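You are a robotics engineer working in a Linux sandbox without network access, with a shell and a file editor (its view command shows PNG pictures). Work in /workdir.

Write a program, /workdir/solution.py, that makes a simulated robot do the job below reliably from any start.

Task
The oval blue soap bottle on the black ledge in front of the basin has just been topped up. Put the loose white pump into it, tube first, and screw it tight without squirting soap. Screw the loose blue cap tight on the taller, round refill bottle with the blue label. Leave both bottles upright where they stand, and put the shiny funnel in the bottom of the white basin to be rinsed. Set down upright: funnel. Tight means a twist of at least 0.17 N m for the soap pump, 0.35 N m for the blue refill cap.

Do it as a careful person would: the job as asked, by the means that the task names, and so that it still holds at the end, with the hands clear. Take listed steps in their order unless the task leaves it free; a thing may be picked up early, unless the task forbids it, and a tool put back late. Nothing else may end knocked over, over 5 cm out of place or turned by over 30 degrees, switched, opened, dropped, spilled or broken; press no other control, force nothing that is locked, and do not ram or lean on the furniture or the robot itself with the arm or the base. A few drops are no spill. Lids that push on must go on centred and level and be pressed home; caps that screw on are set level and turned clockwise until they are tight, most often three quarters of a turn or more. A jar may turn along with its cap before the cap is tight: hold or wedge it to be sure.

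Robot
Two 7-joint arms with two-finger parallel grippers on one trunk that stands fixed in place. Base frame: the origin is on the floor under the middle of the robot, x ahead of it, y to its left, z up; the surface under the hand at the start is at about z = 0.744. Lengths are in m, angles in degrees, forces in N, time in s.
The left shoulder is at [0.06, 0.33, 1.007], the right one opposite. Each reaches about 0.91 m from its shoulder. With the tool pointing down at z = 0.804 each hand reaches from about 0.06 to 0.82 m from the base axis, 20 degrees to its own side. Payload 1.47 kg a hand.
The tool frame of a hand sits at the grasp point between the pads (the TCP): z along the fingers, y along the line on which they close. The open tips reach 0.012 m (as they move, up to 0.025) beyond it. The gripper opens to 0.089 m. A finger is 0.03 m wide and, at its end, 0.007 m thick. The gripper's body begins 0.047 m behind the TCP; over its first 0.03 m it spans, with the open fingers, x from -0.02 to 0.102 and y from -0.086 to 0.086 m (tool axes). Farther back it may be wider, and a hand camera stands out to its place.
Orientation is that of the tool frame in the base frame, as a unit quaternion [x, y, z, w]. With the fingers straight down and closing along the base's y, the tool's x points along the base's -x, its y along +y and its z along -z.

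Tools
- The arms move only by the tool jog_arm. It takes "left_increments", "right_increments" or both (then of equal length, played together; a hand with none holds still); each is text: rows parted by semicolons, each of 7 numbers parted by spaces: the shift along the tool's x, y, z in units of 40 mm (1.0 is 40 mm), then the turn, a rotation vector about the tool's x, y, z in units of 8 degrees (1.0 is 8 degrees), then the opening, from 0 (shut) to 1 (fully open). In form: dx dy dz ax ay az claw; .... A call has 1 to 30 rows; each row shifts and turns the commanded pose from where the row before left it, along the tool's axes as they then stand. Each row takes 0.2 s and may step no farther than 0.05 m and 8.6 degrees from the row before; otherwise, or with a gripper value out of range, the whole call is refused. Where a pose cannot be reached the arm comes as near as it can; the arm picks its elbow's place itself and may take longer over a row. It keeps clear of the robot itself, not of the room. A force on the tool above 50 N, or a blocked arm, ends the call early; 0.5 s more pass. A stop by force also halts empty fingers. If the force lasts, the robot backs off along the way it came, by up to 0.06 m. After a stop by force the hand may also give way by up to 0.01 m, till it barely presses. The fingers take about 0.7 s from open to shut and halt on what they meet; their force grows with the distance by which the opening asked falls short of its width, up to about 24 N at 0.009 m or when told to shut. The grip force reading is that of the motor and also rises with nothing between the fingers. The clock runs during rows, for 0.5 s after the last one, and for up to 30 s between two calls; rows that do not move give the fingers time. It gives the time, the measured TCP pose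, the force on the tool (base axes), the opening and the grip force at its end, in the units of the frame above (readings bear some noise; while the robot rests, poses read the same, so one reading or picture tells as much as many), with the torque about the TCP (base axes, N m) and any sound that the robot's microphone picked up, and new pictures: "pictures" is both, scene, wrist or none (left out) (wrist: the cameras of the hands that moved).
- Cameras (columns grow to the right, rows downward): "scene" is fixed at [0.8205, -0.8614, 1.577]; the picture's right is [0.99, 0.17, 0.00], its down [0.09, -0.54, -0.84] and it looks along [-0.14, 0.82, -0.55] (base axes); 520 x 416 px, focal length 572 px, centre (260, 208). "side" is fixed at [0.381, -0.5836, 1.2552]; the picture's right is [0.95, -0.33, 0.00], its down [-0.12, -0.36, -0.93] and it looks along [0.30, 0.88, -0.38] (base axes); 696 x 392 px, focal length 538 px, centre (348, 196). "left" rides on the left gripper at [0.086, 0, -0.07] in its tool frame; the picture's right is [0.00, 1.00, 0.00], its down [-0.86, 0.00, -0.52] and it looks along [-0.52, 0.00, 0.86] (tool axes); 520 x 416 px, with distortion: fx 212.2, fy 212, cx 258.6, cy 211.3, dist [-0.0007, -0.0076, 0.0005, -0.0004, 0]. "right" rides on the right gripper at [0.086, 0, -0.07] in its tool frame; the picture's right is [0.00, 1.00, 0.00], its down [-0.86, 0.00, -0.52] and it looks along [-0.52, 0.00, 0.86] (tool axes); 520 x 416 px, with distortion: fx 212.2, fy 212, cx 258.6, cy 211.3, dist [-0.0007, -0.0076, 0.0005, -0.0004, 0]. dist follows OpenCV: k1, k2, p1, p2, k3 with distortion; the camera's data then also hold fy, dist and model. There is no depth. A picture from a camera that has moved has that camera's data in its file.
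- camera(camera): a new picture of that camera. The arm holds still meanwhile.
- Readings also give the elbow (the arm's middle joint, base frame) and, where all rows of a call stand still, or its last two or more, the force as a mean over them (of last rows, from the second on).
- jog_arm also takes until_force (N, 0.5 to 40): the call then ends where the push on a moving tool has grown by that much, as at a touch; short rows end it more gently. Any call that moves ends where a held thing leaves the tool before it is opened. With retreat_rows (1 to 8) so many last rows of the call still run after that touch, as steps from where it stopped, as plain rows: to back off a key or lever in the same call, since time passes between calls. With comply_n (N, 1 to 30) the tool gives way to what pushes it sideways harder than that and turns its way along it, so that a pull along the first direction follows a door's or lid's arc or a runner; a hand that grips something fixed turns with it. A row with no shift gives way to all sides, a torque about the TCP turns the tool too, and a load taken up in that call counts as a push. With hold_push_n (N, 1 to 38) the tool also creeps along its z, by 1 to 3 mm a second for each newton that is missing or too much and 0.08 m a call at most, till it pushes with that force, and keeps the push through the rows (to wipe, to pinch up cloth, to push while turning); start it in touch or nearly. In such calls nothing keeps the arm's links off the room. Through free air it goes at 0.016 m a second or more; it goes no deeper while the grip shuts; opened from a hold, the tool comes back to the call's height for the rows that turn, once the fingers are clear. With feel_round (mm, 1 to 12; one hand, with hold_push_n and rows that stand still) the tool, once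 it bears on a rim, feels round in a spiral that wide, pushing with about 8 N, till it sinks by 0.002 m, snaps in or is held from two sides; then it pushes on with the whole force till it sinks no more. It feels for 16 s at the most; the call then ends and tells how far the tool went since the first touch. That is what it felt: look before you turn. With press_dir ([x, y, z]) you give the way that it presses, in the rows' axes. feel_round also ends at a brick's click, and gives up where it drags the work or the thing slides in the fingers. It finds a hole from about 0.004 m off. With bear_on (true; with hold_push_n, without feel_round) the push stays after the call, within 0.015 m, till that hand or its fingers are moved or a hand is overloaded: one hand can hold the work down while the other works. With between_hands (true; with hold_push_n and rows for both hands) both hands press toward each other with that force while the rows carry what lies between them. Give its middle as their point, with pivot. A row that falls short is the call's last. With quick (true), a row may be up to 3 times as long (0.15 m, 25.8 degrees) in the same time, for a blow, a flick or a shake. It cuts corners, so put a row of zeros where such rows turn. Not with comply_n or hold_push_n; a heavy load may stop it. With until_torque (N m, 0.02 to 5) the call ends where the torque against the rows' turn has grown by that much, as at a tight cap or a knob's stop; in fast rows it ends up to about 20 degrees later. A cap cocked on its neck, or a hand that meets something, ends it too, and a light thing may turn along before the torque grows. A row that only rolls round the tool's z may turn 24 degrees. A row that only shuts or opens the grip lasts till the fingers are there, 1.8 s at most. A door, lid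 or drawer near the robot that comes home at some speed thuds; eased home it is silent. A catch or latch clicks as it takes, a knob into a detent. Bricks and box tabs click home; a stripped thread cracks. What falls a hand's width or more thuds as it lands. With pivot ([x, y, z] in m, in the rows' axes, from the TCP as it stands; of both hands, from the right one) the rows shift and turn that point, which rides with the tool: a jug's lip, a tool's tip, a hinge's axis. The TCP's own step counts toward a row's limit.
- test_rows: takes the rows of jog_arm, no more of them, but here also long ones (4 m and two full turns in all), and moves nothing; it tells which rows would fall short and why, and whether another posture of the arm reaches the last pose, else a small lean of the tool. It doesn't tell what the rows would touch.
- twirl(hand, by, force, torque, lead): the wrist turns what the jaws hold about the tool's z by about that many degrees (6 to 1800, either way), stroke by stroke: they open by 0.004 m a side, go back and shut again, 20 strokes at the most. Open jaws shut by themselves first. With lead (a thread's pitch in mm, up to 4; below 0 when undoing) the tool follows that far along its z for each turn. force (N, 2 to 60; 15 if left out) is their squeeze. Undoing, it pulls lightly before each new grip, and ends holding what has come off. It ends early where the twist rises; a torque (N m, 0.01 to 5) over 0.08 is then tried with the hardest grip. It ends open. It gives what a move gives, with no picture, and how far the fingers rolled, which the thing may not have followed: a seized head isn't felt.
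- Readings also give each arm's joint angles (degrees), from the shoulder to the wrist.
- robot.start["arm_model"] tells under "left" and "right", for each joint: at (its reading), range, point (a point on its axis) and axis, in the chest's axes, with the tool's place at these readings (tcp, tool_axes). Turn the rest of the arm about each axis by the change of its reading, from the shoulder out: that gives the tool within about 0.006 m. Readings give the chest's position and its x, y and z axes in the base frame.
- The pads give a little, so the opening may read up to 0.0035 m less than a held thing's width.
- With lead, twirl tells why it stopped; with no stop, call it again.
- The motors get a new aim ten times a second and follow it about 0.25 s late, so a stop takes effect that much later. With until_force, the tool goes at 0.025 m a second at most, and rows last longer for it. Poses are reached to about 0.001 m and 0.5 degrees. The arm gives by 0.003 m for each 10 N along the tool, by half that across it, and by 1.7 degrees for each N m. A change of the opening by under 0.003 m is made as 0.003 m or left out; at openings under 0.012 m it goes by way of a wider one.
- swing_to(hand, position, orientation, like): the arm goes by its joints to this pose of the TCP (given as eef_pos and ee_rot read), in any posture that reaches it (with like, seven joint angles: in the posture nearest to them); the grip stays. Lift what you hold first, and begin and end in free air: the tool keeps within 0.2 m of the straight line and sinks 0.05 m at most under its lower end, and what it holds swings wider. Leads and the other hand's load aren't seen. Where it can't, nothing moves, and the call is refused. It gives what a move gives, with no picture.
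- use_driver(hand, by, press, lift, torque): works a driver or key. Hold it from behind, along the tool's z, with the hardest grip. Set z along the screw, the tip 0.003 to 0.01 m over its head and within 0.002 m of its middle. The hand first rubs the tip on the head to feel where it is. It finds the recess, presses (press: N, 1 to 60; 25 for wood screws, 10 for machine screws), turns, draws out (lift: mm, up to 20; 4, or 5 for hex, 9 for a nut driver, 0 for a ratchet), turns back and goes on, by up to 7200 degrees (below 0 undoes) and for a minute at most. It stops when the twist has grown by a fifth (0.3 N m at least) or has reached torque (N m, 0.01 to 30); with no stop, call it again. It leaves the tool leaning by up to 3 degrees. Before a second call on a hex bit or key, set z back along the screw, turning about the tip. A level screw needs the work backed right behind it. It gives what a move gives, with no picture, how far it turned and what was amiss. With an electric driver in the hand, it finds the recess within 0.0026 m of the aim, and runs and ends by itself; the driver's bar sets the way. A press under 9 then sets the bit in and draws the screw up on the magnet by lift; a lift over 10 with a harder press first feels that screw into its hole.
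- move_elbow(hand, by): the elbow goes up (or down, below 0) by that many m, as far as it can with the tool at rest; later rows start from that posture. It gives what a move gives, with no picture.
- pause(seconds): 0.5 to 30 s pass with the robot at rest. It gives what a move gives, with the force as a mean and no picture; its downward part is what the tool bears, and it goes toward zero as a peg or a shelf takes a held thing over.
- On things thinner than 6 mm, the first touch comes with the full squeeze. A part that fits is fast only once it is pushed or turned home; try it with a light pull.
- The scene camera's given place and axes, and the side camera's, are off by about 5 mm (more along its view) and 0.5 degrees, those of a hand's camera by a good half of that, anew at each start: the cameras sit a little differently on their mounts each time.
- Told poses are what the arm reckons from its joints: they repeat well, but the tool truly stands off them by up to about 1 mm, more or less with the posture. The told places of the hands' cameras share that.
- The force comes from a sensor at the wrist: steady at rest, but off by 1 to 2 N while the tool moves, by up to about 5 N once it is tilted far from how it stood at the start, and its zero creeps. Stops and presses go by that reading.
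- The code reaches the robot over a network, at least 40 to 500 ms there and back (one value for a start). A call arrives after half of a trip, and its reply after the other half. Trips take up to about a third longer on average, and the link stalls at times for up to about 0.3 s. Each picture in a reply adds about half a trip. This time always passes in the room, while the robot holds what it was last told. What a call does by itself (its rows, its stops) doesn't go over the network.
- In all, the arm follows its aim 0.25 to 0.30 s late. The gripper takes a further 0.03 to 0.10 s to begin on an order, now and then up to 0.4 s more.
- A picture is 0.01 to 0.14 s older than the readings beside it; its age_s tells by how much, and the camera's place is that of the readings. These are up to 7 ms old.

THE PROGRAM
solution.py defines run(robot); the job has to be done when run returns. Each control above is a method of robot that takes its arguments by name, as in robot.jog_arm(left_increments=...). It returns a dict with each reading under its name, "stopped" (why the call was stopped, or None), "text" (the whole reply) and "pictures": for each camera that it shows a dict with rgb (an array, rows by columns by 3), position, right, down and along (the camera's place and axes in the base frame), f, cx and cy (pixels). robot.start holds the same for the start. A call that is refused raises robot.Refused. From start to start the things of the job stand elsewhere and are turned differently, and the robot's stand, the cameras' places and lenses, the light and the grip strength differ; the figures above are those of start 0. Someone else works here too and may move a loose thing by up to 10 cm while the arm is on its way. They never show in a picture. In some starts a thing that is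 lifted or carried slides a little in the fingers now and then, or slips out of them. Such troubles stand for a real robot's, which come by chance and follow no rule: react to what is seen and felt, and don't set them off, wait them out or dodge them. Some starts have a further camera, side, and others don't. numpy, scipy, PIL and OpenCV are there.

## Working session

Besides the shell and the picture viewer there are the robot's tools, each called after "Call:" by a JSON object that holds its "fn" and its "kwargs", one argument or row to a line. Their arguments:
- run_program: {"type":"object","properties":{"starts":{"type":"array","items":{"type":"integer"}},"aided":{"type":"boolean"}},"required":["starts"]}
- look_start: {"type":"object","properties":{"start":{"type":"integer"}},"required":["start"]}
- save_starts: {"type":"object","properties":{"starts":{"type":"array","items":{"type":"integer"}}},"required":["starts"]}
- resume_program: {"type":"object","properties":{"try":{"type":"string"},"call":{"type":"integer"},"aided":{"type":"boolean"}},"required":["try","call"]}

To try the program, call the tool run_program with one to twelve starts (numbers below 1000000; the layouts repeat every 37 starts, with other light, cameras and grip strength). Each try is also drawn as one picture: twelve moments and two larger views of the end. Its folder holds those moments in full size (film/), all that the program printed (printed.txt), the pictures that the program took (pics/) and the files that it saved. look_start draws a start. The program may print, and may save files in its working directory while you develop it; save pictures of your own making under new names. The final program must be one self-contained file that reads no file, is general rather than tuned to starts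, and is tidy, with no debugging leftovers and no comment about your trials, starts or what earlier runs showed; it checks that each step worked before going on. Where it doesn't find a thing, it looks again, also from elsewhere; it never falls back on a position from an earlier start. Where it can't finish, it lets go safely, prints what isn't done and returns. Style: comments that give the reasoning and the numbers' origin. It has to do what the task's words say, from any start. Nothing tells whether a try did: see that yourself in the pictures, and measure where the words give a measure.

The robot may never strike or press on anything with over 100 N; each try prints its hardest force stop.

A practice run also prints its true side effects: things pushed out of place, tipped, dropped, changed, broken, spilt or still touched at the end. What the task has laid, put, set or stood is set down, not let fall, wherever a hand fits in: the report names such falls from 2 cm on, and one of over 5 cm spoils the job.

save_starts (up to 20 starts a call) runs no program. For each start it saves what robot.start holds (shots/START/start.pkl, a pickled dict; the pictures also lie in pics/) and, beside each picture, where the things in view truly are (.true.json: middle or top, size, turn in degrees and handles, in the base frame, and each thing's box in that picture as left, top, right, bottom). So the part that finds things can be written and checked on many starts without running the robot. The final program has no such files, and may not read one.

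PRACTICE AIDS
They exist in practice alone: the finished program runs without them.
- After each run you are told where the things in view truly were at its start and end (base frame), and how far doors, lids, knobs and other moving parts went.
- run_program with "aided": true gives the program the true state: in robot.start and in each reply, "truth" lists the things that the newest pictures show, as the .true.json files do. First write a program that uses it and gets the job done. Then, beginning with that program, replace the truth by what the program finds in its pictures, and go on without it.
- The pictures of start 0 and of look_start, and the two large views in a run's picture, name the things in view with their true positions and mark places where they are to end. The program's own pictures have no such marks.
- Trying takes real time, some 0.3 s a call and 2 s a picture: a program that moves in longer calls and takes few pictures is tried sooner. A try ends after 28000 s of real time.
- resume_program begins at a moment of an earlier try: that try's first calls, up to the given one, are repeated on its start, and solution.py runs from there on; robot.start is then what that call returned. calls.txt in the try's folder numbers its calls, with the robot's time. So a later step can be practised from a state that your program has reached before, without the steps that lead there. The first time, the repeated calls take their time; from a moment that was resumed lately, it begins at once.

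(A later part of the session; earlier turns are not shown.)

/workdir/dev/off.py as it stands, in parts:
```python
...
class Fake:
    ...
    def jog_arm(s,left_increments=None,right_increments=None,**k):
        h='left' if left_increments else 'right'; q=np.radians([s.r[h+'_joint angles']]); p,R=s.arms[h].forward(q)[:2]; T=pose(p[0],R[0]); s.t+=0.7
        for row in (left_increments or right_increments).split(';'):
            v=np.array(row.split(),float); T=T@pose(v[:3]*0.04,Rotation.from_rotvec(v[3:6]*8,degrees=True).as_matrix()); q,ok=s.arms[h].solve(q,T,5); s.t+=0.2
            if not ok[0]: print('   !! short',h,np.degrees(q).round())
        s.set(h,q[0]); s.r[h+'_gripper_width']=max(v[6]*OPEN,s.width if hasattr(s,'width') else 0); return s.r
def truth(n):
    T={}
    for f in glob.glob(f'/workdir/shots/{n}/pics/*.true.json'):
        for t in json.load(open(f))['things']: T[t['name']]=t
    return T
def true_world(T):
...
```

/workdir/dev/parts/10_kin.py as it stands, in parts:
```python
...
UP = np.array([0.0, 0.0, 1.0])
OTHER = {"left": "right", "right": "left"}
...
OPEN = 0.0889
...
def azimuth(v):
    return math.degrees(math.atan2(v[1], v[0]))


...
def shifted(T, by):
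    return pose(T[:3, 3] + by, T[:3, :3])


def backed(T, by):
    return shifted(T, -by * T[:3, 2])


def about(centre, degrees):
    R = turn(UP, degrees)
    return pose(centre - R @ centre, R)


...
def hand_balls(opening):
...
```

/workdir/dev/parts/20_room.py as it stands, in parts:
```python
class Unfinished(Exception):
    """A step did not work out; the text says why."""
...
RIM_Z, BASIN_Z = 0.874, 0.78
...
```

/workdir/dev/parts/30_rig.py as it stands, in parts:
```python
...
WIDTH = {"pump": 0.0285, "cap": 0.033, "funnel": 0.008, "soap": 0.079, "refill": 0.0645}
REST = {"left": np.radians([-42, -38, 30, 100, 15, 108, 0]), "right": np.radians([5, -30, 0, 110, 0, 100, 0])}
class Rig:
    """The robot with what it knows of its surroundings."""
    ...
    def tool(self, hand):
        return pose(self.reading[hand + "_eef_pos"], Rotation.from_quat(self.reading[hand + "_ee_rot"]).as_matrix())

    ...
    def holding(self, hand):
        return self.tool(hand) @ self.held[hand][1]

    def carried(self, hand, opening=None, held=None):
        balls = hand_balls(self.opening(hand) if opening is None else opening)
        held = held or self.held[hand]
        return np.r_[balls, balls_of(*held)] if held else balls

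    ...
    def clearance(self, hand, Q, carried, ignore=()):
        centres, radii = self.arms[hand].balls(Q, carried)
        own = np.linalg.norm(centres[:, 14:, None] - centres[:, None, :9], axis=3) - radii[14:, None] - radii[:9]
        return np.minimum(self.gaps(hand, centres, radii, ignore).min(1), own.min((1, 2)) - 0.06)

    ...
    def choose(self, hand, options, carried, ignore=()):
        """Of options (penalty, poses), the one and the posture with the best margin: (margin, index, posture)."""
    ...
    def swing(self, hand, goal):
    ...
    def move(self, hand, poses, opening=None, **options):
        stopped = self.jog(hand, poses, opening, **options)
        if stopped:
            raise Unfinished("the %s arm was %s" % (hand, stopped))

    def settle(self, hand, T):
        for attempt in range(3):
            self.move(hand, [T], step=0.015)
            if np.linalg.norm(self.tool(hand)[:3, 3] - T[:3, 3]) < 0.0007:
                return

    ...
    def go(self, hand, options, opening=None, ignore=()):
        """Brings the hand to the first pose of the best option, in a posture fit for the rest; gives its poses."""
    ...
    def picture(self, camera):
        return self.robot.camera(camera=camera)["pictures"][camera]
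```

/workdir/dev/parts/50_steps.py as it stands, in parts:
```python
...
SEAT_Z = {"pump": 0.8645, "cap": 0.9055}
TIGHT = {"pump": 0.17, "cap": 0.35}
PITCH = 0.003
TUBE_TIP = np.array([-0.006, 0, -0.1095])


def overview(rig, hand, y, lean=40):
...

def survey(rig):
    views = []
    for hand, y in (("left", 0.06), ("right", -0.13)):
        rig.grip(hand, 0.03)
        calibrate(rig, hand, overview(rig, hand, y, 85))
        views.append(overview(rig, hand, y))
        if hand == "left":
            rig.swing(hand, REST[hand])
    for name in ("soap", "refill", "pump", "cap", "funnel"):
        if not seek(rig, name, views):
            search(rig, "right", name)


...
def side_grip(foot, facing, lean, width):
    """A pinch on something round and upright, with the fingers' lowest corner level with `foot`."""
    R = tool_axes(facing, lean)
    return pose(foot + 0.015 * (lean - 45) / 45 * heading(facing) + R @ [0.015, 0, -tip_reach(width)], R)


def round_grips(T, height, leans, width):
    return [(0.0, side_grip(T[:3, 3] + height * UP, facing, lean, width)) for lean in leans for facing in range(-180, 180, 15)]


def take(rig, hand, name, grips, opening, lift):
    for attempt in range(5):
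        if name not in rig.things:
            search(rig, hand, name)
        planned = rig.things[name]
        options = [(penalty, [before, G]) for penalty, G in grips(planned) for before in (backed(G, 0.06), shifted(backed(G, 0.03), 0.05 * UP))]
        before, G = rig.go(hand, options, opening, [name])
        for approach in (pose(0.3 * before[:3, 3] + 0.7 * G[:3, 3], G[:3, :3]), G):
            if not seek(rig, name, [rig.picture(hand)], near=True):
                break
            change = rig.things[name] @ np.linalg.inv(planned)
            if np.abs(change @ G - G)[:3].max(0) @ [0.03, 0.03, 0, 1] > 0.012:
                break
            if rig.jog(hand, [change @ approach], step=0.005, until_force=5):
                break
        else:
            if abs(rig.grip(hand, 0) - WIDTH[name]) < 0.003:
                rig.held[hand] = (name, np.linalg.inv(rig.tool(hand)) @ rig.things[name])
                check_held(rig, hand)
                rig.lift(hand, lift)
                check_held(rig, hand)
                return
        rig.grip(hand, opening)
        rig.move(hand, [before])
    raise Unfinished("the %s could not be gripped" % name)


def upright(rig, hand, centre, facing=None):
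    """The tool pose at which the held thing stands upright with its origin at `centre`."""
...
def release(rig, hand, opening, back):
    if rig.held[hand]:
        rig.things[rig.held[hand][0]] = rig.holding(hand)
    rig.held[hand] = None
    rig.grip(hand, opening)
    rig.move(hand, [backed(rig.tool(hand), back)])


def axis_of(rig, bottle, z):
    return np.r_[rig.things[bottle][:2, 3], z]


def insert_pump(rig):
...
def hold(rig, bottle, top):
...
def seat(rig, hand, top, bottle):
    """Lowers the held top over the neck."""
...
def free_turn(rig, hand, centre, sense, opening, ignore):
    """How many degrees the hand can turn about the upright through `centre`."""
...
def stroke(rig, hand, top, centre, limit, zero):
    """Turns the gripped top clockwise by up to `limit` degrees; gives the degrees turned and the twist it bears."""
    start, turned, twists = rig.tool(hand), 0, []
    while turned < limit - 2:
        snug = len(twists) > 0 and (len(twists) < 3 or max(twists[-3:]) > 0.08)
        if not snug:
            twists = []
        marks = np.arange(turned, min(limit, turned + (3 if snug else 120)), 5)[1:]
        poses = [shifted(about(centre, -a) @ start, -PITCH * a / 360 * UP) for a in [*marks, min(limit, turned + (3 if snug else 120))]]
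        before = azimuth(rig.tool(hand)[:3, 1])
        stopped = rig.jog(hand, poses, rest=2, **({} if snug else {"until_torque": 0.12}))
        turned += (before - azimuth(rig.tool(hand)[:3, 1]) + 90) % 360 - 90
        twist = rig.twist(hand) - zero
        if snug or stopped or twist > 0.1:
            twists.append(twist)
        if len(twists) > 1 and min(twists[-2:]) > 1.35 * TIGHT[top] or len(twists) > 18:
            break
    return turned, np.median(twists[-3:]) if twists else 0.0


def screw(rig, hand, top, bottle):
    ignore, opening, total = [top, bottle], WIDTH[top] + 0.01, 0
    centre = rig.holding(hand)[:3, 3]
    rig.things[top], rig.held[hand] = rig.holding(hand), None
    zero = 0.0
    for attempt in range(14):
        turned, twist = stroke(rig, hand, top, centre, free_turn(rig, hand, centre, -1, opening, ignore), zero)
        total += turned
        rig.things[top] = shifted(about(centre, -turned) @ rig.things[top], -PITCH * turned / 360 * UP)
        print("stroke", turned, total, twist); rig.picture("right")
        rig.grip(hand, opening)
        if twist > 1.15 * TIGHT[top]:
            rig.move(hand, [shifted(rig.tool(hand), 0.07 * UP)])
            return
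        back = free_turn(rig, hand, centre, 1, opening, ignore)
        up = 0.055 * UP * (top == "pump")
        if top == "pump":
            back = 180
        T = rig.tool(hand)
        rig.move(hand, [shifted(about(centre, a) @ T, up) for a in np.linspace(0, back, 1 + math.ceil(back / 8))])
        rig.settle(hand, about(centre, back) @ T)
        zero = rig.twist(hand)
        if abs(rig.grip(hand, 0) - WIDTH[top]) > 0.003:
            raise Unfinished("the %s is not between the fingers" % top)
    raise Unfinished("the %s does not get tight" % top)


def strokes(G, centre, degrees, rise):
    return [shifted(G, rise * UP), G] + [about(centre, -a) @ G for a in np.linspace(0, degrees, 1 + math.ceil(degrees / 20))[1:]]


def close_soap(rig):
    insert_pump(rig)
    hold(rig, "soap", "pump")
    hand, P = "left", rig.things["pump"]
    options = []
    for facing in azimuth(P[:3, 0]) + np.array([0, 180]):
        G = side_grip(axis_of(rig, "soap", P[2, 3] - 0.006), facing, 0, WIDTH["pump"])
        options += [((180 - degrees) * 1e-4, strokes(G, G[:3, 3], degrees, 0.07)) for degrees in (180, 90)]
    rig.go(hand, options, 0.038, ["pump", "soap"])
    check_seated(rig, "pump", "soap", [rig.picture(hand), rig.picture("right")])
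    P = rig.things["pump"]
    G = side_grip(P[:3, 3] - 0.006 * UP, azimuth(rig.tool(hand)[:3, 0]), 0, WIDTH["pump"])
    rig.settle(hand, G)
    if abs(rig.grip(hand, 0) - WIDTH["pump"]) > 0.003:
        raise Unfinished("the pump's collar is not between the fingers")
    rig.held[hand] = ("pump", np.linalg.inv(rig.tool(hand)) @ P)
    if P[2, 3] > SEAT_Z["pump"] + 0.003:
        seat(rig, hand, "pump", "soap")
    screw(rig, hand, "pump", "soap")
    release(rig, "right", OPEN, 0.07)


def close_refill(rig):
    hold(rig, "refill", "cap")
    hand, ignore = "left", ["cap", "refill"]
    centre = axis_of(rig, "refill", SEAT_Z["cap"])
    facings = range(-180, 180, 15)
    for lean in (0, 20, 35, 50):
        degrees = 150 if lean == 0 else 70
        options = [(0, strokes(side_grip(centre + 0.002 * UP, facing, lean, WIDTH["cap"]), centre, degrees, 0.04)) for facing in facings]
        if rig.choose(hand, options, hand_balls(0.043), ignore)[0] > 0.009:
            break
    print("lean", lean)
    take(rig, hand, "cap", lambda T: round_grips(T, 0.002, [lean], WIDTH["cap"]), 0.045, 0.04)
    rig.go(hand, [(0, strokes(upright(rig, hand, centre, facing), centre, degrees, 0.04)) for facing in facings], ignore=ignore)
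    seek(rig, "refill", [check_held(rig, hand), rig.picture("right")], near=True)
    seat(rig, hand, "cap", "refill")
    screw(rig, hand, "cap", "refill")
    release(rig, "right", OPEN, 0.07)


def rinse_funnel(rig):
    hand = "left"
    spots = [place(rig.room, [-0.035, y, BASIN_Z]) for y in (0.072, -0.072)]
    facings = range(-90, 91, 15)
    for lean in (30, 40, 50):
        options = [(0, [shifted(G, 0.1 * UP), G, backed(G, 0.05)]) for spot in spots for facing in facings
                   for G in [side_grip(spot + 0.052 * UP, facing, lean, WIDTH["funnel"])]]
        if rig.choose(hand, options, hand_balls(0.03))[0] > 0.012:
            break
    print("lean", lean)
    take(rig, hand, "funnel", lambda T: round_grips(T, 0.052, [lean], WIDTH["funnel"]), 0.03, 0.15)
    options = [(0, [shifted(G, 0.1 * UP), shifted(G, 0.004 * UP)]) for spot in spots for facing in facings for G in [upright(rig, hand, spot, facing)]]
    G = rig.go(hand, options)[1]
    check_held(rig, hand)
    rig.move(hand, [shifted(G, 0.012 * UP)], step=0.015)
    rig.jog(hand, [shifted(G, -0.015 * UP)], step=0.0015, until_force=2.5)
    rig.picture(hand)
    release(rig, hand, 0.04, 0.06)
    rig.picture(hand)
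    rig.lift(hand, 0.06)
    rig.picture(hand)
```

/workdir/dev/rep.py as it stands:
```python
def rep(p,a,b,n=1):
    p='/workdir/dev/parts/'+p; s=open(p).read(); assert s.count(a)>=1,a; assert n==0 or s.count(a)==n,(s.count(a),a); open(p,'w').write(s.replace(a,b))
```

View /workdir/runs/021_start4/film.png

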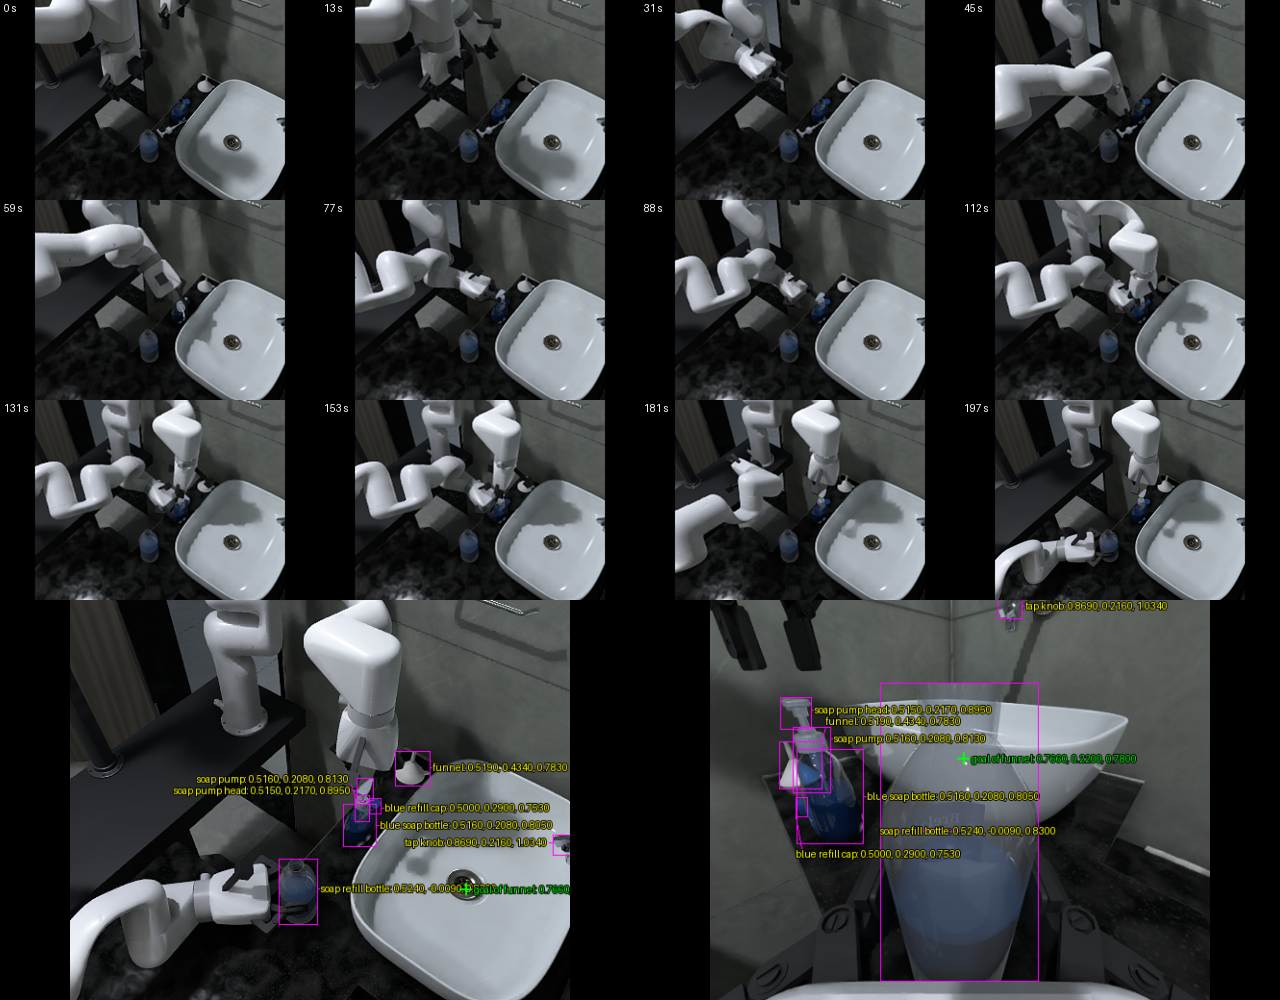

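```bash
cd /workdir; cat > dev/plan.py <<'E'
"""offline check of the whole sequence's planning (no physics, no sight)"""
exec(open('/workdir/dev/off.py').read())
import traceback,builtins
def calibrate(*a): pass
def seek(rig,name,views,near=False):
    rig.things.setdefault(name,rig.true[name]); return True
def check_held(rig,hand): pass
def check_seated(*a): pass
Rig.picture=lambda s,c:None
_grip,_jog=Rig.grip,Rig.jog
class F2(Fake):
    def __init__(s,n): super().__init__(n); s.w={h:0 for h in OTHER}; s.turned=0
    def jog_arm(s,left_increments=None,right_increments=None,**k):
        h='left' if left_increments else 'right'; s.width=s.w[h]; r=super().jog_arm(left_increments,right_increments); r['stopped']=None; return r
    def swing_to(s,**k):
        r=super().swing_to(**k); r['stopped']=None; return r
def grip(s,h,o):
    s.robot.w[h]=0
    if o==0:
        p=s.tool(h)[:3,3]; n=min(s.things,key=lambda n:np.linalg.norm(s.things[n][:3,3]+dict(soap=.04,refill=.085,funnel=.06).get(n,0.01)*UP-p)); s.robot.w[h]=WIDTH[n]
    return _grip(s,h,o)
def jog(s,h,poses,opening=None,**k):
    if 'until_force' in k and s.held[h]:
        n=s.held[h][0]; z=SEAT_Z.get(n,BASIN_Z); poses=[shifted(poses[-1],(z-(poses[-1]@s.held[h][1])[2,3])*UP)]
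    a=azimuth(s.tool(h)[:3,1]); r=_jog(s,h,poses,opening,**k)
    if 'until_torque' in k: s.robot.turned+=(a-azimuth(s.tool(h)[:3,1])+90)%360-90
    return r
Rig.grip,Rig.jog=grip,jog
Rig.twist=lambda s,h:0.6 if s.robot.turned>500 and s.claw[h]==0 else 0
def trial(n,world=None,verbose=False):
    rig=Rig(F2(n)); rig.room,rig.true=true_world(truth(n))
    if world: world(rig)
    t0=time.process_time(); out=[]
    g=globals(); g['print']=builtins.print if verbose else (lambda *a:out.append(' '.join('%.0f'%v if isinstance(v,float) else str(v) for v in a[:2])))
    try:
        survey(rig)
        for step in (close_soap,close_refill,rinse_funnel):
            rig.robot.turned=0; step(rig)
        res='ok'
    except Unfinished as e:
        res='FAIL %s @ %s'%(e,[f.name+':%d'%f.lineno for f in traceback.extract_tb(e.__traceback__)][1:-1])
    g['print']=builtins.print
    print(n,rig.room[:2,3],res,'t %.0f hops %d cpu %.1f'%(rig.robot.t,rig.robot.hops,time.process_time()-t0),'|'.join(out).replace('stroke ',''),flush=True)
    return rig
if __name__=='__main__':
    for n in map(int,sys.argv[1:]) if len(sys.argv)>1 else range(20): trial(n)
E
python - <<'E'
import sys; sys.path.insert(0,'dev')
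from rep import rep
rep('50_steps.py','''    for lean in (0, 20, 35, 50):
        degrees = 150 if lean == 0 else 70
        options = [(0, strokes(side_grip(centre + 0.002 * UP, facing, lean, WIDTH["cap"]), centre, degrees, 0.04)) for facing in facings]
        if rig.choose(hand, options, hand_balls(0.043), ignore)[0] > 0.009:
            break
''','''    for lean in (0, 20, 35, 50):
        degrees = 150 if lean == 0 else 70
        options = [(0, strokes(side_grip(centre + 0.002 * UP, facing, lean, WIDTH["cap"]), centre, degrees, 0.04)) for facing in facings]
        picks = [(0, [backed(G, 0.06), G]) for _, G in round_grips(rig.things["cap"], 0.002, [lean], WIDTH["cap"])]
        if min(rig.choose(hand, options, hand_balls(0.043), ignore)[0], rig.choose(hand, picks, hand_balls(0.045), ["cap"])[0]) > 0.008:
            break
''')
E
time python dev/plan.py
```

```text
0 [0.916 0.17 ] ok t 268 hops 36 cpu 4.9 260|180|123|lean 20|70|170|170|123|lean 40
1 [0.816 0.22 ] ok t 272 hops 36 cpu 6.3 260|180|123|lean 20|70|300|243|lean 30
2 [0.866 0.22 ] ok t 263 hops 31 cpu 6.3 270|180|123|lean 20|90|240|240|   !! short left|   !! short left|   !! short left|lean 30
3 [0.816 0.27 ] ok t 271 hops 21 cpu 4.8 280|180|123|lean 20|80|280|243|lean 30
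4 [0.766 0.22 ] FAIL the pump does not get tight @ ['close_soap:256'] t 315 hops 16 cpu 2.0 270|90|0|   !! short left|   !! short left|   !! short left|   !! short left|   !! short left|   !! short left|   !! short left|   !! short left|   !! short left|   !! short left|   !! short left|   !! short left|   !! short left|   !! short left|   !! short left|   !! short left|   !! short left|   !! short left|   !! short left|   !! short left|   !! short left|   !! short left|   !! short left|0|   !! short left|   !! short left|   !! short left|   !! short left|   !! short left|   !! short left|   !! short left|   !! short left|   !! short left|   !! short left|   !! short left|   !! short left|   !! short left|   !! short left|   !! short left|   !! short left|   !! short left|   !! short left|   !! short left|   !! short left|   !! short left|   !! short left|   !! short left|   !! short left|   !! short left|   !! short left|   !! short left|   !! short left|   !! short left|   !! short left|   !! short left|   !! short left|   !! short left|   !! short left|   !! short left|   !! short left|   !! short left|   !! short left|   !! short left|   !! short left|   !! short left|   !! short left|   !! short left|   !! short left|   !! short left|   !! short left|   !! short left|   !! short left|   !! short left|   !! short left|   !! short left|   !! short left|   !! short left|   !! short left|   !! short left|   !! short left|   !! short left|   !! short left|   !! short left|   !! short left|   !! short left|   !! short left|   !! short left|   !! short left|   !! short left|   !! short left|   !! short left|   !! short left|   !! short left|   !! short left|   !! short left|   !! short left|   !! short left|   !! short left|   !! short left|   !! short left|   !! short left|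   !! short left|   !! short left|   !! short left|   !! short left|   !! short left|   !! short left|   !! short left|   !! short left|   !! short left|   !! short left|   !! short left|   !! short left|   !! short left|   !! short left|   !! short left|0|   !! short left|   !! short left|   !! short left|   !! short left|   !! short left|   !! short left|   !! short left|   !! short left|   !! short left|   !! short left|   !! short left|   !! short left|   !! short left|   !! short left|   !! short left|   !! short left|   !! short left|   !! short left|   !! short left|   !! short left|   !! short left|   !! short left|   !! short left|   !! short left|   !! short left|   !! short left|   !! short left|   !! short left|   !! short left|   !! short left|   !! short left|   !! short left|   !! short left|   !! short left|   !! short left|   !! short left|   !! short left|   !! short left|   !! short left|   !! short left|   !! short left|   !! short left|   !! short left|   !! short left|   !! short left|   !! short left|   !! short left|   !! short left|   !! short left|   !! short left|   !! short left|   !! short left|   !! short left|   !! short left|   !! short left|   !! short left|   !! short left|   !! short left|   !! short left|   !! short left|   !! short left|   !! short left|   !! short left|   !! short left|   !! short left|   !! short left|   !! short left|   !! short left|   !! short left|0|   !! short left|   !! short left|   !! short left|   !! short left|   !! short left|   !! short left|   !! short left|   !! short left|   !! short left|   !! short left|0|   !! short left|   !! short left|   !! short left|   !! short left|   !! short left|   !! short left|   !! short left|   !! short left|   !! short left|   !! short left|   !! short left|   !! short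 left|   !! short left|   !! short left|   !! short left|   !! short left|   !! short left|   !! short left|   !! short left|   !! short left|   !! short left|   !! short left|   !! short left|   !! short left|   !! short left|   !! short left|   !! short left|   !! short left|   !! short left|   !! short left|   !! short left|   !! short left|   !! short left|   !! short left|   !! short left|   !! short left|   !! short left|   !! short left|   !! short left|   !! short left|   !! short left|   !! short left|   !! short left|   !! short left|   !! short left|   !! short left|0|0|   !! short left|   !! short left|   !! short left|   !! short left|   !! short left|   !! short left|   !! short left|   !! short left|   !! short left|   !! short left|   !! short left|   !! short left|   !! short left|   !! short left|   !! short left|   !! short left|   !! short left|   !! short left|   !! short left|   !! short left|   !! short left|   !! short left|   !! short left|   !! short left|   !! short left|   !! short left|   !! short left|   !! short left|   !! short left|   !! short left|   !! short left|   !! short left|   !! short left|   !! short left|   !! short left|   !! short left|   !! short left|   !! short left|   !! short left|   !! short left|   !! short left|   !! short left|   !! short left|   !! short left|   !! short left|   !! short left|   !! short left|   !! short left|   !! short left|   !! short left|   !! short left|   !! short left|   !! short left|   !! short left|   !! short left|   !! short left|   !! short left|   !! short left|   !! short left|   !! short left|   !! short left|   !! short left|   !! short left|   !! short left|   !! short left|   !! short left|   !! short left|   !! short left|   !! short left|   !! short left|   !! short left|   !!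 short left|   !! short left|   !! short left|   !! short left|   !! short left|   !! short left|   !! short left|   !! short left|   !! short left|   !! short left|   !! short left|   !! short left|   !! short left|   !! short left|   !! short left|   !! short left|   !! short left|   !! short left|   !! short left|   !! short left|   !! short left|0|   !! short left|   !! short left|   !! short left|   !! short left|   !! short left|   !! short left|   !! short left|   !! short left|   !! short left|   !! short left|   !! short left|   !! short left|   !! short left|   !! short left|   !! short left|   !! short left|   !! short left|   !! short left|   !! short left|   !! short left|   !! short left|   !! short left|   !! short left|   !! short left|   !! short left|   !! short left|   !! short left|   !! short left|   !! short left|   !! short left|   !! short left|   !! short left|   !! short left|   !! short left|   !! short left|   !! short left|   !! short left|   !! short left|   !! short left|   !! short left|   !! short left|   !! short left|   !! short left|   !! short left|   !! short left|   !! short left|   !! short left|   !! short left|   !! short left|   !! short left|   !! short left|   !! short left|   !! short left|   !! short left|   !! short left|   !! short left|   !! short left|   !! short left|   !! short left|   !! short left|   !! short left|   !! short left|   !! short left|   !! short left|   !! short left|   !! short left|   !! short left|   !! short left|   !! short left|   !! short left|   !! short left|   !! short left|   !! short left|   !! short left|   !! short left|   !! short left|   !! short left|   !! short left|   !! short left|   !! short left|   !! short left|   !! short left|   !! short left|   !! short left|   !! short left|   !!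 short left|   !! short left|   !! short left|   !! short left|   !! short left|   !! short left|   !! short left|0|   !! short left|   !! short left|   !! short left|   !! short left|   !! short left|   !! short left|   !! short left|   !! short left|   !! short left|   !! short left|   !! short left|   !! short left|   !! short left|   !! short left|   !! short left|   !! short left|   !! short left|   !! short left|   !! short left|   !! short left|   !! short left|   !! short left|   !! short left|   !! short left|   !! short left|   !! short left|   !! short left|   !! short left|   !! short left|   !! short left|   !! short left|   !! short left|   !! short left|   !! short left|   !! short left|   !! short left|   !! short left|   !! short left|   !! short left|   !! short left|   !! short left|   !! short left|   !! short left|   !! short left|   !! short left|   !! short left|0|0|   !! short left|   !! short left|   !! short left|   !! short left|   !! short left|   !! short left|   !! short left|   !! short left|   !! short left|   !! short left|   !! short left|   !! short left|   !! short left|   !! short left|   !! short left|   !! short left|   !! short left|   !! short left|   !! short left|   !! short left|   !! short left|   !! short left|   !! short left|   !! short left|   !! short left|   !! short left|   !! short left|   !! short left|   !! short left|   !! short left|   !! short left|   !! short left|   !! short left|   !! short left|   !! short left|   !! short left|   !! short left|   !! short left|   !! short left|   !! short left|   !! short left|   !! short left|   !! short left|   !! short left|   !! short left|   !! short left|   !! short left|   !! short left|   !! short left|   !! short left|   !! short left|   !! short left|   !! short left|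   !! short left|   !! short left|   !! short left|   !! short left|   !! short left|   !! short left|   !! short left|   !! short left|   !! short left|   !! short left|   !! short left|   !! short left|   !! short left|   !! short left|   !! short left|   !! short left|   !! short left|   !! short left|   !! short left|   !! short left|   !! short left|   !! short left|   !! short left|   !! short left|   !! short left|   !! short left|   !! short left|   !! short left|   !! short left|   !! short left|   !! short left|   !! short left|   !! short left|   !! short left|   !! short left|   !! short left|   !! short left|   !! short left|   !! short left|0|   !! short left|   !! short left|   !! short left|   !! short left|   !! short left|   !! short left|   !! short left|   !! short left|   !! short left|   !! short left|   !! short left|   !! short left|   !! short left|   !! short left|   !! short left|   !! short left|   !! short left|   !! short left|   !! short left|   !! short left|   !! short left|   !! short left|   !! short left|   !! short left|   !! short left|   !! short left|   !! short left|   !! short left|   !! short left|   !! short left|   !! short left|   !! short left|   !! short left|   !! short left|   !! short left|   !! short left|   !! short left|   !! short left|   !! short left|   !! short left|   !! short left|   !! short left|   !! short left|   !! short left|   !! short left|   !! short left|   !! short left|   !! short left|   !! short left|   !! short left|   !! short left|   !! short left|   !! short left|   !! short left|   !! short left|   !! short left|   !! short left|   !! short left|   !! short left|   !! short left|   !! short left|   !! short left|   !! short left|   !! short left|   !! short left|   !! short left|   !! short left|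   !! short left|   !! short left|   !! short left|   !! short left|   !! short left|   !! short left|   !! short left|   !! short left|   !! short left|   !! short left|   !! short left|   !! short left|   !! short left|   !! short left|   !! short left|   !! short left|   !! short left|   !! short left|   !! short left|   !! short left|   !! short left|   !! short left|   !! short left|   !! short left|   !! short left
5 [0.866 0.22 ] ok t 263 hops 35 cpu 5.5 270|180|123|lean 20|80|210|210|   !! short left|   !! short left|lean 30
6 [0.916 0.17 ] ok t 267 hops 26 cpu 4.5 270|180|123|lean 20|70|160|160|123|lean 40
7 [0.766 0.22 ] FAIL the pump does not get tight @ ['close_soap:256'] t 289 hops 16 cpu 2.2 280|90|0|   !! short left|   !! short left|   !! short left|   !! short left|   !! short left|   !! short left|   !! short left|   !! short left|   !! short left|   !! short left|   !! short left|   !! short left|   !! short left|   !! short left|   !! short left|   !! short left|   !! short left|   !! short left|   !! short left|   !! short left|   !! short left|   !! short left|   !! short left|0|   !! short left|   !! short left|   !! short left|   !! short left|   !! short left|   !! short left|   !! short left|   !! short left|   !! short left|   !! short left|   !! short left|   !! short left|   !! short left|   !! short left|   !! short left|   !! short left|   !! short left|   !! short left|   !! short left|   !! short left|   !! short left|   !! short left|   !! short left|   !! short left|   !! short left|   !! short left|   !! short left|   !! short left|   !! short left|   !! short left|   !! short left|   !! short left|   !! short left|   !! short left|   !! short left|   !! short left|   !! short left|   !! short left|   !! short left|   !! short left|   !!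 short left|   !! short left|   !! short left|   !! short left|   !! short left|   !! short left|   !! short left|   !! short left|   !! short left|   !! short left|   !! short left|   !! short left|   !! short left|   !! short left|   !! short left|   !! short left|   !! short left|   !! short left|   !! short left|   !! short left|   !! short left|   !! short left|   !! short left|   !! short left|   !! short left|   !! short left|   !! short left|   !! short left|   !! short left|0|   !! short left|   !! short left|   !! short left|   !! short left|   !! short left|   !! short left|   !! short left|   !! short left|   !! short left|   !! short left|   !! short left|   !! short left|   !! short left|   !! short left|   !! short left|   !! short left|   !! short left|   !! short left|   !! short left|   !! short left|   !! short left|   !! short left|   !! short left|   !! short left|   !! short left|   !! short left|   !! short left|   !! short left|   !! short left|   !! short left|   !! short left|   !! short left|   !! short left|   !! short left|   !! short left|   !! short left|   !! short left|   !! short left|   !! short left|   !! short left|   !! short left|   !! short left|   !! short left|   !! short left|   !! short left|   !! short left|   !! short left|   !! short left|   !! short left|   !! short left|   !! short left|   !! short left|   !! short left|   !! short left|   !! short left|   !! short left|   !! short left|   !! short left|   !! short left|   !! short left|   !! short left|   !! short left|   !! short left|   !! short left|   !! short left|   !! short left|   !! short left|   !! short left|   !! short left|0|   !! short left|   !! short left|   !! short left|   !! short left|   !! short left|   !! short left|   !! short left|   !! short left|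   !! short left|   !! short left|0|   !! short left|   !! short left|   !! short left|   !! short left|   !! short left|   !! short left|   !! short left|   !! short left|   !! short left|   !! short left|   !! short left|   !! short left|   !! short left|   !! short left|   !! short left|   !! short left|   !! short left|   !! short left|   !! short left|   !! short left|   !! short left|   !! short left|   !! short left|   !! short left|   !! short left|   !! short left|   !! short left|   !! short left|   !! short left|   !! short left|   !! short left|   !! short left|   !! short left|   !! short left|   !! short left|   !! short left|   !! short left|   !! short left|   !! short left|   !! short left|   !! short left|   !! short left|   !! short left|   !! short left|   !! short left|   !! short left|0|0|   !! short left|   !! short left|   !! short left|   !! short left|   !! short left|   !! short left|   !! short left|   !! short left|   !! short left|   !! short left|   !! short left|   !! short left|   !! short left|   !! short left|   !! short left|   !! short left|   !! short left|   !! short left|   !! short left|   !! short left|   !! short left|   !! short left|   !! short left|   !! short left|   !! short left|   !! short left|   !! short left|   !! short left|   !! short left|   !! short left|   !! short left|   !! short left|   !! short left|   !! short left|   !! short left|   !! short left|   !! short left|   !! short left|   !! short left|   !! short left|   !! short left|   !! short left|   !! short left|   !! short left|   !! short left|   !! short left|   !! short left|   !! short left|   !! short left|   !! short left|   !! short left|   !! short left|   !! short left|   !! short left|   !! short left|   !! short left|   !! short left|   !! short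 left|   !! short left|   !! short left|   !! short left|   !! short left|   !! short left|   !! short left|   !! short left|   !! short left|   !! short left|   !! short left|   !! short left|0|   !! short left|   !! short left|   !! short left|   !! short left|   !! short left|   !! short left|   !! short left|   !! short left|   !! short left|   !! short left|   !! short left|   !! short left|   !! short left|   !! short left|   !! short left|   !! short left|   !! short left|   !! short left|   !! short left|   !! short left|   !! short left|   !! short left|   !! short left|   !! short left|   !! short left|   !! short left|   !! short left|   !! short left|   !! short left|   !! short left|   !! short left|   !! short left|   !! short left|   !! short left|   !! short left|   !! short left|   !! short left|   !! short left|   !! short left|   !! short left|   !! short left|   !! short left|   !! short left|   !! short left|   !! short left|   !! short left|   !! short left|   !! short left|   !! short left|   !! short left|   !! short left|   !! short left|   !! short left|   !! short left|   !! short left|   !! short left|   !! short left|   !! short left|   !! short left|   !! short left|   !! short left|   !! short left|   !! short left|   !! short left|   !! short left|   !! short left|   !! short left|   !! short left|   !! short left|0|   !! short left|   !! short left|   !! short left|   !! short left|   !! short left|   !! short left|   !! short left|   !! short left|   !! short left|   !! short left|   !! short left|   !! short left|   !! short left|   !! short left|   !! short left|   !! short left|   !! short left|   !! short left|   !! short left|   !! short left|   !! short left|   !! short left|   !! short left|   !! short left|   !! short left|   !!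 short left|   !! short left|   !! short left|   !! short left|   !! short left|   !! short left|   !! short left|   !! short left|   !! short left|   !! short left|   !! short left|   !! short left|   !! short left|   !! short left|   !! short left|   !! short left|   !! short left|   !! short left|   !! short left|   !! short left|   !! short left|0|0|   !! short left|   !! short left|   !! short left|   !! short left|   !! short left|   !! short left|   !! short left|   !! short left|   !! short left|   !! short left|   !! short left|   !! short left|   !! short left|   !! short left|   !! short left|   !! short left|   !! short left|   !! short left|   !! short left|   !! short left|   !! short left|   !! short left|   !! short left|   !! short left|   !! short left|   !! short left|   !! short left|   !! short left|   !! short left|   !! short left|   !! short left|   !! short left|   !! short left|   !! short left|   !! short left|   !! short left|   !! short left|   !! short left|   !! short left|   !! short left|   !! short left|   !! short left|   !! short left|   !! short left|   !! short left|   !! short left|   !! short left|   !! short left|   !! short left|   !! short left|   !! short left|   !! short left|   !! short left|   !! short left|   !! short left|   !! short left|   !! short left|   !! short left|   !! short left|   !! short left|   !! short left|   !! short left|   !! short left|   !! short left|   !! short left|   !! short left|   !! short left|   !! short left|   !! short left|0|   !! short left|   !! short left|   !! short left|   !! short left|   !! short left|   !! short left|   !! short left|   !! short left|   !! short left|   !! short left|   !! short left|   !! short left|   !! short left|   !! short left|   !! short left|   !! short left|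   !! short left|   !! short left|   !! short left|   !! short left|   !! short left|   !! short left|   !! short left|   !! short left|   !! short left|   !! short left|   !! short left|   !! short left|   !! short left|   !! short left|   !! short left|   !! short left|   !! short left|   !! short left|   !! short left|   !! short left|   !! short left|   !! short left|   !! short left|   !! short left|   !! short left|   !! short left|   !! short left|   !! short left|   !! short left|   !! short left|   !! short left|   !! short left|   !! short left|   !! short left|   !! short left|   !! short left|   !! short left|   !! short left|   !! short left|   !! short left|   !! short left|   !! short left|   !! short left|   !! short left|   !! short left|   !! short left|   !! short left|   !! short left|   !! short left|   !! short left|   !! short left|   !! short left|   !! short left
< truncated lines 9-19 >
... short left|   !! short left|   !! short left|   !! short left|   !! short left|   !! short left|   !! short left|   !! short left|   !! short left|   !! short left|   !! short left|   !! short left|   !! short left|   !! short left|   !! short left|   !! short left|   !! short left|   !! short left|   !! short left|   !! short left|   !! short left|   !! short left|   !! short left|   !! short left|   !! short left|   !! short left|   !! short left|   !! short left|   !! short left|   !! short left|   !! short left|   !! short left|   !! short left|   !! short left|   !! short left|   !! short left|   !! short left|   !! short left|   !! short left|   !! short left|   !! short left|   !! short left|   !! short left|   !! short left|0|   !! short left|   !! short left|   !! short left|   !! short left|   !! short left|   !! short left|   !! short left|   !! short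 left|   !! short left|   !! short left|0|   !! short left|   !! short left|   !! short left|   !! short left|   !! short left|   !! short left|   !! short left|   !! short left|   !! short left|   !! short left|   !! short left|   !! short left|   !! short left|   !! short left|   !! short left|   !! short left|   !! short left|   !! short left|   !! short left|   !! short left|   !! short left|   !! short left|   !! short left|   !! short left|   !! short left|   !! short left|   !! short left|   !! short left|   !! short left|   !! short left|   !! short left|   !! short left|   !! short left|   !! short left|   !! short left|   !! short left|   !! short left|   !! short left|   !! short left|   !! short left|   !! short left|   !! short left|   !! short left|   !! short left|   !! short left|   !! short left|0|0|   !! short left|   !! short left|   !! short left|   !! short left|   !! short left|   !! short left|   !! short left|   !! short left|   !! short left|   !! short left|   !! short left|   !! short left|   !! short left|   !! short left|   !! short left|   !! short left|   !! short left|   !! short left|   !! short left|   !! short left|   !! short left|   !! short left|   !! short left|   !! short left|   !! short left|   !! short left|   !! short left|   !! short left|   !! short left|   !! short left|   !! short left|   !! short left|   !! short left|   !! short left|   !! short left|   !! short left|   !! short left|   !! short left|   !! short left|   !! short left|   !! short left|   !! short left|   !! short left|   !! short left|   !! short left|   !! short left|   !! short left|   !! short left|   !! short left|   !! short left|   !! short left|   !! short left|   !! short left|   !! short left|   !! short left|   !! short left|   !! short left|   !!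 short left|   !! short left|   !! short left|   !! short left|   !! short left|   !! short left|   !! short left|   !! short left|   !! short left|   !! short left|   !! short left|   !! short left|   !! short left|   !! short left|   !! short left|   !! short left|   !! short left|   !! short left|   !! short left|   !! short left|   !! short left|   !! short left|   !! short left|   !! short left|   !! short left|   !! short left|   !! short left|   !! short left|   !! short left|   !! short left|   !! short left|   !! short left|   !! short left|   !! short left|   !! short left|0|   !! short left|   !! short left|   !! short left|   !! short left|   !! short left|   !! short left|   !! short left|   !! short left|   !! short left|   !! short left|   !! short left|   !! short left|   !! short left|   !! short left|   !! short left|   !! short left|   !! short left|   !! short left|   !! short left|   !! short left|   !! short left|   !! short left|   !! short left|   !! short left|   !! short left|   !! short left|   !! short left|   !! short left|   !! short left|   !! short left|   !! short left|   !! short left|   !! short left|   !! short left|   !! short left|   !! short left|   !! short left|   !! short left|   !! short left|   !! short left|   !! short left|   !! short left|   !! short left|   !! short left|   !! short left|   !! short left|   !! short left|   !! short left|   !! short left|   !! short left|   !! short left|   !! short left|   !! short left|   !! short left|   !! short left|   !! short left|   !! short left|   !! short left|   !! short left|   !! short left|   !! short left|   !! short left|   !! short left|   !! short left|   !! short left|   !! short left|   !! short left|   !! short left|   !! short left|   !! short left|   !! short left|   !!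 short left|   !! short left|   !! short left|   !! short left|   !! short left|   !! short left|   !! short left|   !! short left|   !! short left|   !! short left|   !! short left|   !! short left|   !! short left|   !! short left|   !! short left|   !! short left|   !! short left|   !! short left|   !! short left|   !! short left|   !! short left|0|   !! short left|   !! short left|   !! short left|   !! short left|   !! short left|   !! short left|   !! short left|   !! short left|   !! short left|   !! short left|   !! short left|   !! short left|   !! short left|   !! short left|   !! short left|   !! short left|   !! short left|   !! short left|   !! short left|   !! short left|   !! short left|   !! short left|   !! short left|   !! short left|   !! short left|   !! short left|   !! short left|   !! short left|   !! short left|   !! short left|   !! short left|   !! short left|   !! short left|   !! short left|   !! short left|   !! short left|   !! short left|   !! short left|   !! short left|   !! short left|   !! short left|   !! short left|   !! short left|   !! short left|   !! short left|   !! short left|0|0|   !! short left|   !! short left|   !! short left|   !! short left|   !! short left|   !! short left|   !! short left|   !! short left|   !! short left|   !! short left|   !! short left|   !! short left|   !! short left|   !! short left|   !! short left|   !! short left|   !! short left|   !! short left|   !! short left|   !! short left|   !! short left|   !! short left|   !! short left|   !! short left|   !! short left|   !! short left|   !! short left|   !! short left|   !! short left|   !! short left|   !! short left|   !! short left|   !! short left|   !! short left|   !! short left|   !! short left|   !! short left|   !! short left|   !! short left|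   !! short left|   !! short left|   !! short left|   !! short left|   !! short left|   !! short left|   !! short left|   !! short left|   !! short left|   !! short left|   !! short left|   !! short left|   !! short left|   !! short left|   !! short left|   !! short left|   !! short left|   !! short left|   !! short left|   !! short left|   !! short left|   !! short left|   !! short left|   !! short left|   !! short left|   !! short left|   !! short left|   !! short left|   !! short left|   !! short left|   !! short left|   !! short left|   !! short left|   !! short left|   !! short left|   !! short left|   !! short left|   !! short left|   !! short left|   !! short left|   !! short left|   !! short left|   !! short left|   !! short left|   !! short left|   !! short left|   !! short left|   !! short left|   !! short left|   !! short left|   !! short left|   !! short left|   !! short left|0|   !! short left|   !! short left|   !! short left|   !! short left|   !! short left|   !! short left|   !! short left|   !! short left|   !! short left|   !! short left|   !! short left|   !! short left|   !! short left|   !! short left|   !! short left|   !! short left|   !! short left|   !! short left|   !! short left|   !! short left|   !! short left|   !! short left|   !! short left|   !! short left|   !! short left|   !! short left|   !! short left|   !! short left|   !! short left|   !! short left|   !! short left|   !! short left|   !! short left|   !! short left|   !! short left|   !! short left|   !! short left|   !! short left|   !! short left|   !! short left|   !! short left|   !! short left|   !! short left|   !! short left|   !! short left|   !! short left|   !! short left|   !! short left|   !! short left|   !! short left|   !! short left|   !! short left|   !! short left|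   !! short left|   !! short left|   !! short left|   !! short left|   !! short left|   !! short left|   !! short left|   !! short left|   !! short left|   !! short left|   !! short left|   !! short left|   !! short left|   !! short left|   !! short left|   !! short left|   !! short left|   !! short left|   !! short left|   !! short left|   !! short left|   !! short left|   !! short left|   !! short left|   !! short left|   !! short left|   !! short left|   !! short left|   !! short left|   !! short left|   !! short left|   !! short left|   !! short left|   !! short left|   !! short left|   !! short left|   !! short left|   !! short left|   !! short left
19 [0.766 0.27 ] FAIL the left hand has no room there @ ['survey:21', 'overview:13'] t 1 hops 0 cpu 0.1 
real	1m16.414s
user	1m16.253s
sys	0m0.152s
```

```bash
cd /workdir; python - <<'E'
import sys,re; sys.path.insert(0,'dev')
from rep import rep
s=open('dev/off.py').read().replace("if not ok[0]: print('   !! short',h,np.degrees(q).round())","if not ok[0]: s.short=getattr(s,'short',0)+1"); open('dev/off.py','w').write(s)
s=open('dev/plan.py').read().replace("'t %.0f hops %d cpu %.1f'%(rig.robot.t,","'short',getattr(rig.robot,'short',0),'t %.0f hops %d cpu %.1f'%(rig.robot.t,"); open('dev/plan.py','w').write(s)
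p='dev/parts/50_steps.py'; s=open(p).read()
a=s.index('def screw('); b=s.index('def rinse_funnel')
s=s[:a]+'''def strokes(G, centre, degrees, rise):
    return [shifted(G, rise * UP), G] + [about(centre, -a) @ G for a in np.linspace(0, degrees, 1 + math.ceil(degrees / 20))[1:]]


def regrip(rig, hand, top, bottle):
    """Takes the top that sits on the bottle from above, in a posture that leaves room to turn it."""
    P = rig.things[top]
    if top == "pump":
        ways = [(azimuth(P[:3, 0]) + a, 0) for a in (0, 180)]
    else:
        ways = [(facing, lean) for facing in range(-180, 180, 20) for lean in (0, 20, 35)]
    options = [((180 - degrees) * 5e-5 + lean * 1e-4,
                strokes(side_grip(P[:3, 3] + GRIP_Z[top] * UP, facing, lean, WIDTH[top]), P[:3, 3], degrees, RISE[top]))
               for facing, lean in ways for degrees in (180, 100, 60)]
    G = rig.go(hand, options, WIDTH[top] + 0.01, [top, bottle])[1]
    check_seated(rig, top, bottle, [rig.picture(hand), rig.picture(OTHER[hand])])
    rig.settle(hand, shifted(G, rig.things[top][:3, 3] - P[:3, 3]))
    if abs(rig.grip(hand, 0) - WIDTH[top]) > 0.003:
        raise Unfinished("the %s is not between the fingers" % top)
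    rig.held[hand] = (top, np.linalg.inv(rig.tool(hand)) @ rig.things[top])


def screw(rig, hand, top, bottle):
    total, opening = 0, WIDTH[top] + 0.01
    for attempt in range(14):
        if not rig.held[hand]:
            regrip(rig, hand, top, bottle)
        if total == 0 and rig.holding(hand)[2, 3] > SEAT_Z[top] + 0.003:
            seat(rig, hand, top, bottle)
        centre = rig.holding(hand)[:3, 3]
        turned, twist = stroke(rig, hand, top, centre, free_turn(rig, hand, centre, -1, opening, [top, bottle]), 0.0)
        total += turned
        print("stroke", turned, total, twist)
        release(rig, hand, opening, 0)
        rig.move(hand, [shifted(rig.tool(hand), RISE[top] * UP)])
        if twist > 1.15 * TIGHT[top]:
            return
    raise Unfinished("the %s does not get tight" % top)


def close_soap(rig):
    insert_pump(rig)
    hold(rig, "soap", "pump")
    screw(rig, "left", "pump", "soap")
    release(rig, "right", OPEN, 0.07)


def close_refill(rig):
    hold(rig, "refill", "cap")
    hand, ignore = "left", ["cap", "refill"]
    centre = axis_of(rig, "refill", SEAT_Z["cap"])
    facings = range(-180, 180, 15)
    for lean in (0, 20, 35, 50):
        options = [(0, strokes(side_grip(centre + 0.002 * UP, facing, lean, WIDTH["cap"]), centre, 60, 0.04)) for facing in facings]
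        picks = [(0, [backed(G, 0.06), G]) for _, G in round_grips(rig.things["cap"], 0.002, [lean], WIDTH["cap"])]
        if min(rig.choose(hand, options, hand_balls(0.043), ignore)[0], rig.choose(hand, picks, hand_balls(0.045), ["cap"])[0]) > 0.008:
            break
    print("lean", lean)
    take(rig, hand, "cap", lambda T: round_grips(T, 0.002, [lean], WIDTH["cap"]), 0.045, 0.04)
    rig.go(hand, [((180 - degrees) * 5e-5, strokes(upright(rig, hand, centre, facing), centre, degrees, 0.04))
                  for facing in facings for degrees in (180, 100, 60)], ignore=ignore)
    seek(rig, "refill", [check_held(rig, hand), rig.picture("right")], near=True)
    screw(rig, hand, "cap", "refill")
    release(rig, "right", OPEN, 0.07)


'''+s[b:]
s=s.replace('PITCH = 0.003\n','PITCH = 0.003\nGRIP_Z = {"pump": -0.006, "cap": 0.002}\nRISE = {"pump": 0.06, "cap": 0.03}\n')
s=s.replace('''    rig.move(hand, [backed(rig.tool(hand), back)])

''','''    if back:
        rig.move(hand, [backed(rig.tool(hand), back)])

''')
s=s.replace('''def survey(rig):
    views = []
''','''def park(rig):
    for hand in sorted(OTHER, key=lambda hand: -rig.clearance(hand, REST[hand][None], rig.carried(hand))[0]):
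        rig.swing(hand, REST[hand])


def survey(rig):
    views = []
    park(rig)
''')
open(p,'w').write(s)
E
time python dev/plan.py 2>&1 | cut -c1-200
```

```text
0 [0.916 0.17 ] ok short 5 t 302 hops 54 cpu 14.8 260|190|123|lean 20|120|120|120|120|120|lean 40
1 [0.816 0.22 ] ok short 0 t 269 hops 44 cpu 7.3 260|190|123|lean 0|190|190|190|lean 30
2 [0.866 0.22 ] ok short 0 t 266 hops 40 cpu 6.6 270|180|123|lean 20|190|190|123|lean 30
3 [0.816 0.27 ] ok short 1 t 265 hops 37 cpu 6.0 280|180|123|lean 20|190|180|180|lean 30
4 [0.766 0.22 ] FAIL the pump does not get tight @ ['close_soap:259'] short 0 t 192 hops 19 cpu 3.2 270|90|0|0|0|0|0|0|0|0|0|0|0|0
5 [0.866 0.22 ] ok short 0 t 276 hops 42 cpu 5.9 270|180|123|lean 20|180|180|180|lean 30
6 [0.916 0.17 ] ok short 5 t 296 hops 52 cpu 12.5 270|180|123|lean 20|110|110|110|110|110|lean 40
7 [0.766 0.22 ] FAIL the pump does not get tight @ ['close_soap:259'] short 0 t 195 hops 20 cpu 2.8 280|90|0|0|0|0|0|0|0|0|0|0|0|0
8 [0.766 0.22 ] FAIL the pump does not get tight @ ['close_soap:259'] short 0 t 205 hops 27 cpu 5.6 270|90|0|0|0|0|0|0|0|0|0|0|0|0
9 [0.766 0.22 ] FAIL the pump does not get tight @ ['close_soap:259'] short 0 t 197 hops 18 cpu 3.6 270|90|0|0|0|0|0|0|0|0|0|0|0|0
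10 [0.766 0.22 ] FAIL the pump does not get tight @ ['close_soap:259'] short 0 t 198 hops 21 cpu 3.4 280|90|0|0|0|0|0|0|0|0|0|0|0|0
11 [0.766 0.22 ] FAIL the pump does not get tight @ ['close_soap:259'] short 0 t 203 hops 26 cpu 3.5 270|90|0|0|0|0|0|0|0|0|0|0|0|0
12 [0.916 0.17 ] ok short 1 t 313 hops 49 cpu 18.8 280|180|123|lean 20|110|100|100|100|70|110|lean 40
13 [0.916 0.17 ] ok short 1 t 302 hops 53 cpu 16.1 280|180|123|lean 20|110|110|110|110|110|lean 40
14 [0.766 0.27 ] FAIL the left hand has no room there @ ['survey:29', 'overview:15'] short 0 t 5 hops 2 cpu 0.1 
15 [0.816 0.22 ] ok short 0 t 261 hops 33 cpu 5.8 270|190|123|lean 0|180|180|180|lean 30
16 [0.766 0.22 ] FAIL the pump does not get tight @ ['close_soap:259'] short 0 t 196 hops 24 cpu 3.7 280|90|0|0|0|0|0|0|0|0|0|0|0|0
17 [0.766 0.22 ] FAIL the pump does not get tight @ ['close_soap:259'] short 0 t 194 hops 18 cpu 3.9 280|90|0|0|0|0|0|0|0|0|0|0|0|0
18 [0.766 0.22 ] ok short 0 t 282 hops 51 cpu 9.1 270|180|123|lean 20|180|190|200|lean 30
19 [0.766 0.27 ] FAIL the left hand has no room there @ ['survey:29', 'overview:15'] short 0 t 5 hops 2 cpu 0.1 
real	2m13.883s
user	2m13.254s
sys	0m0.118s
```

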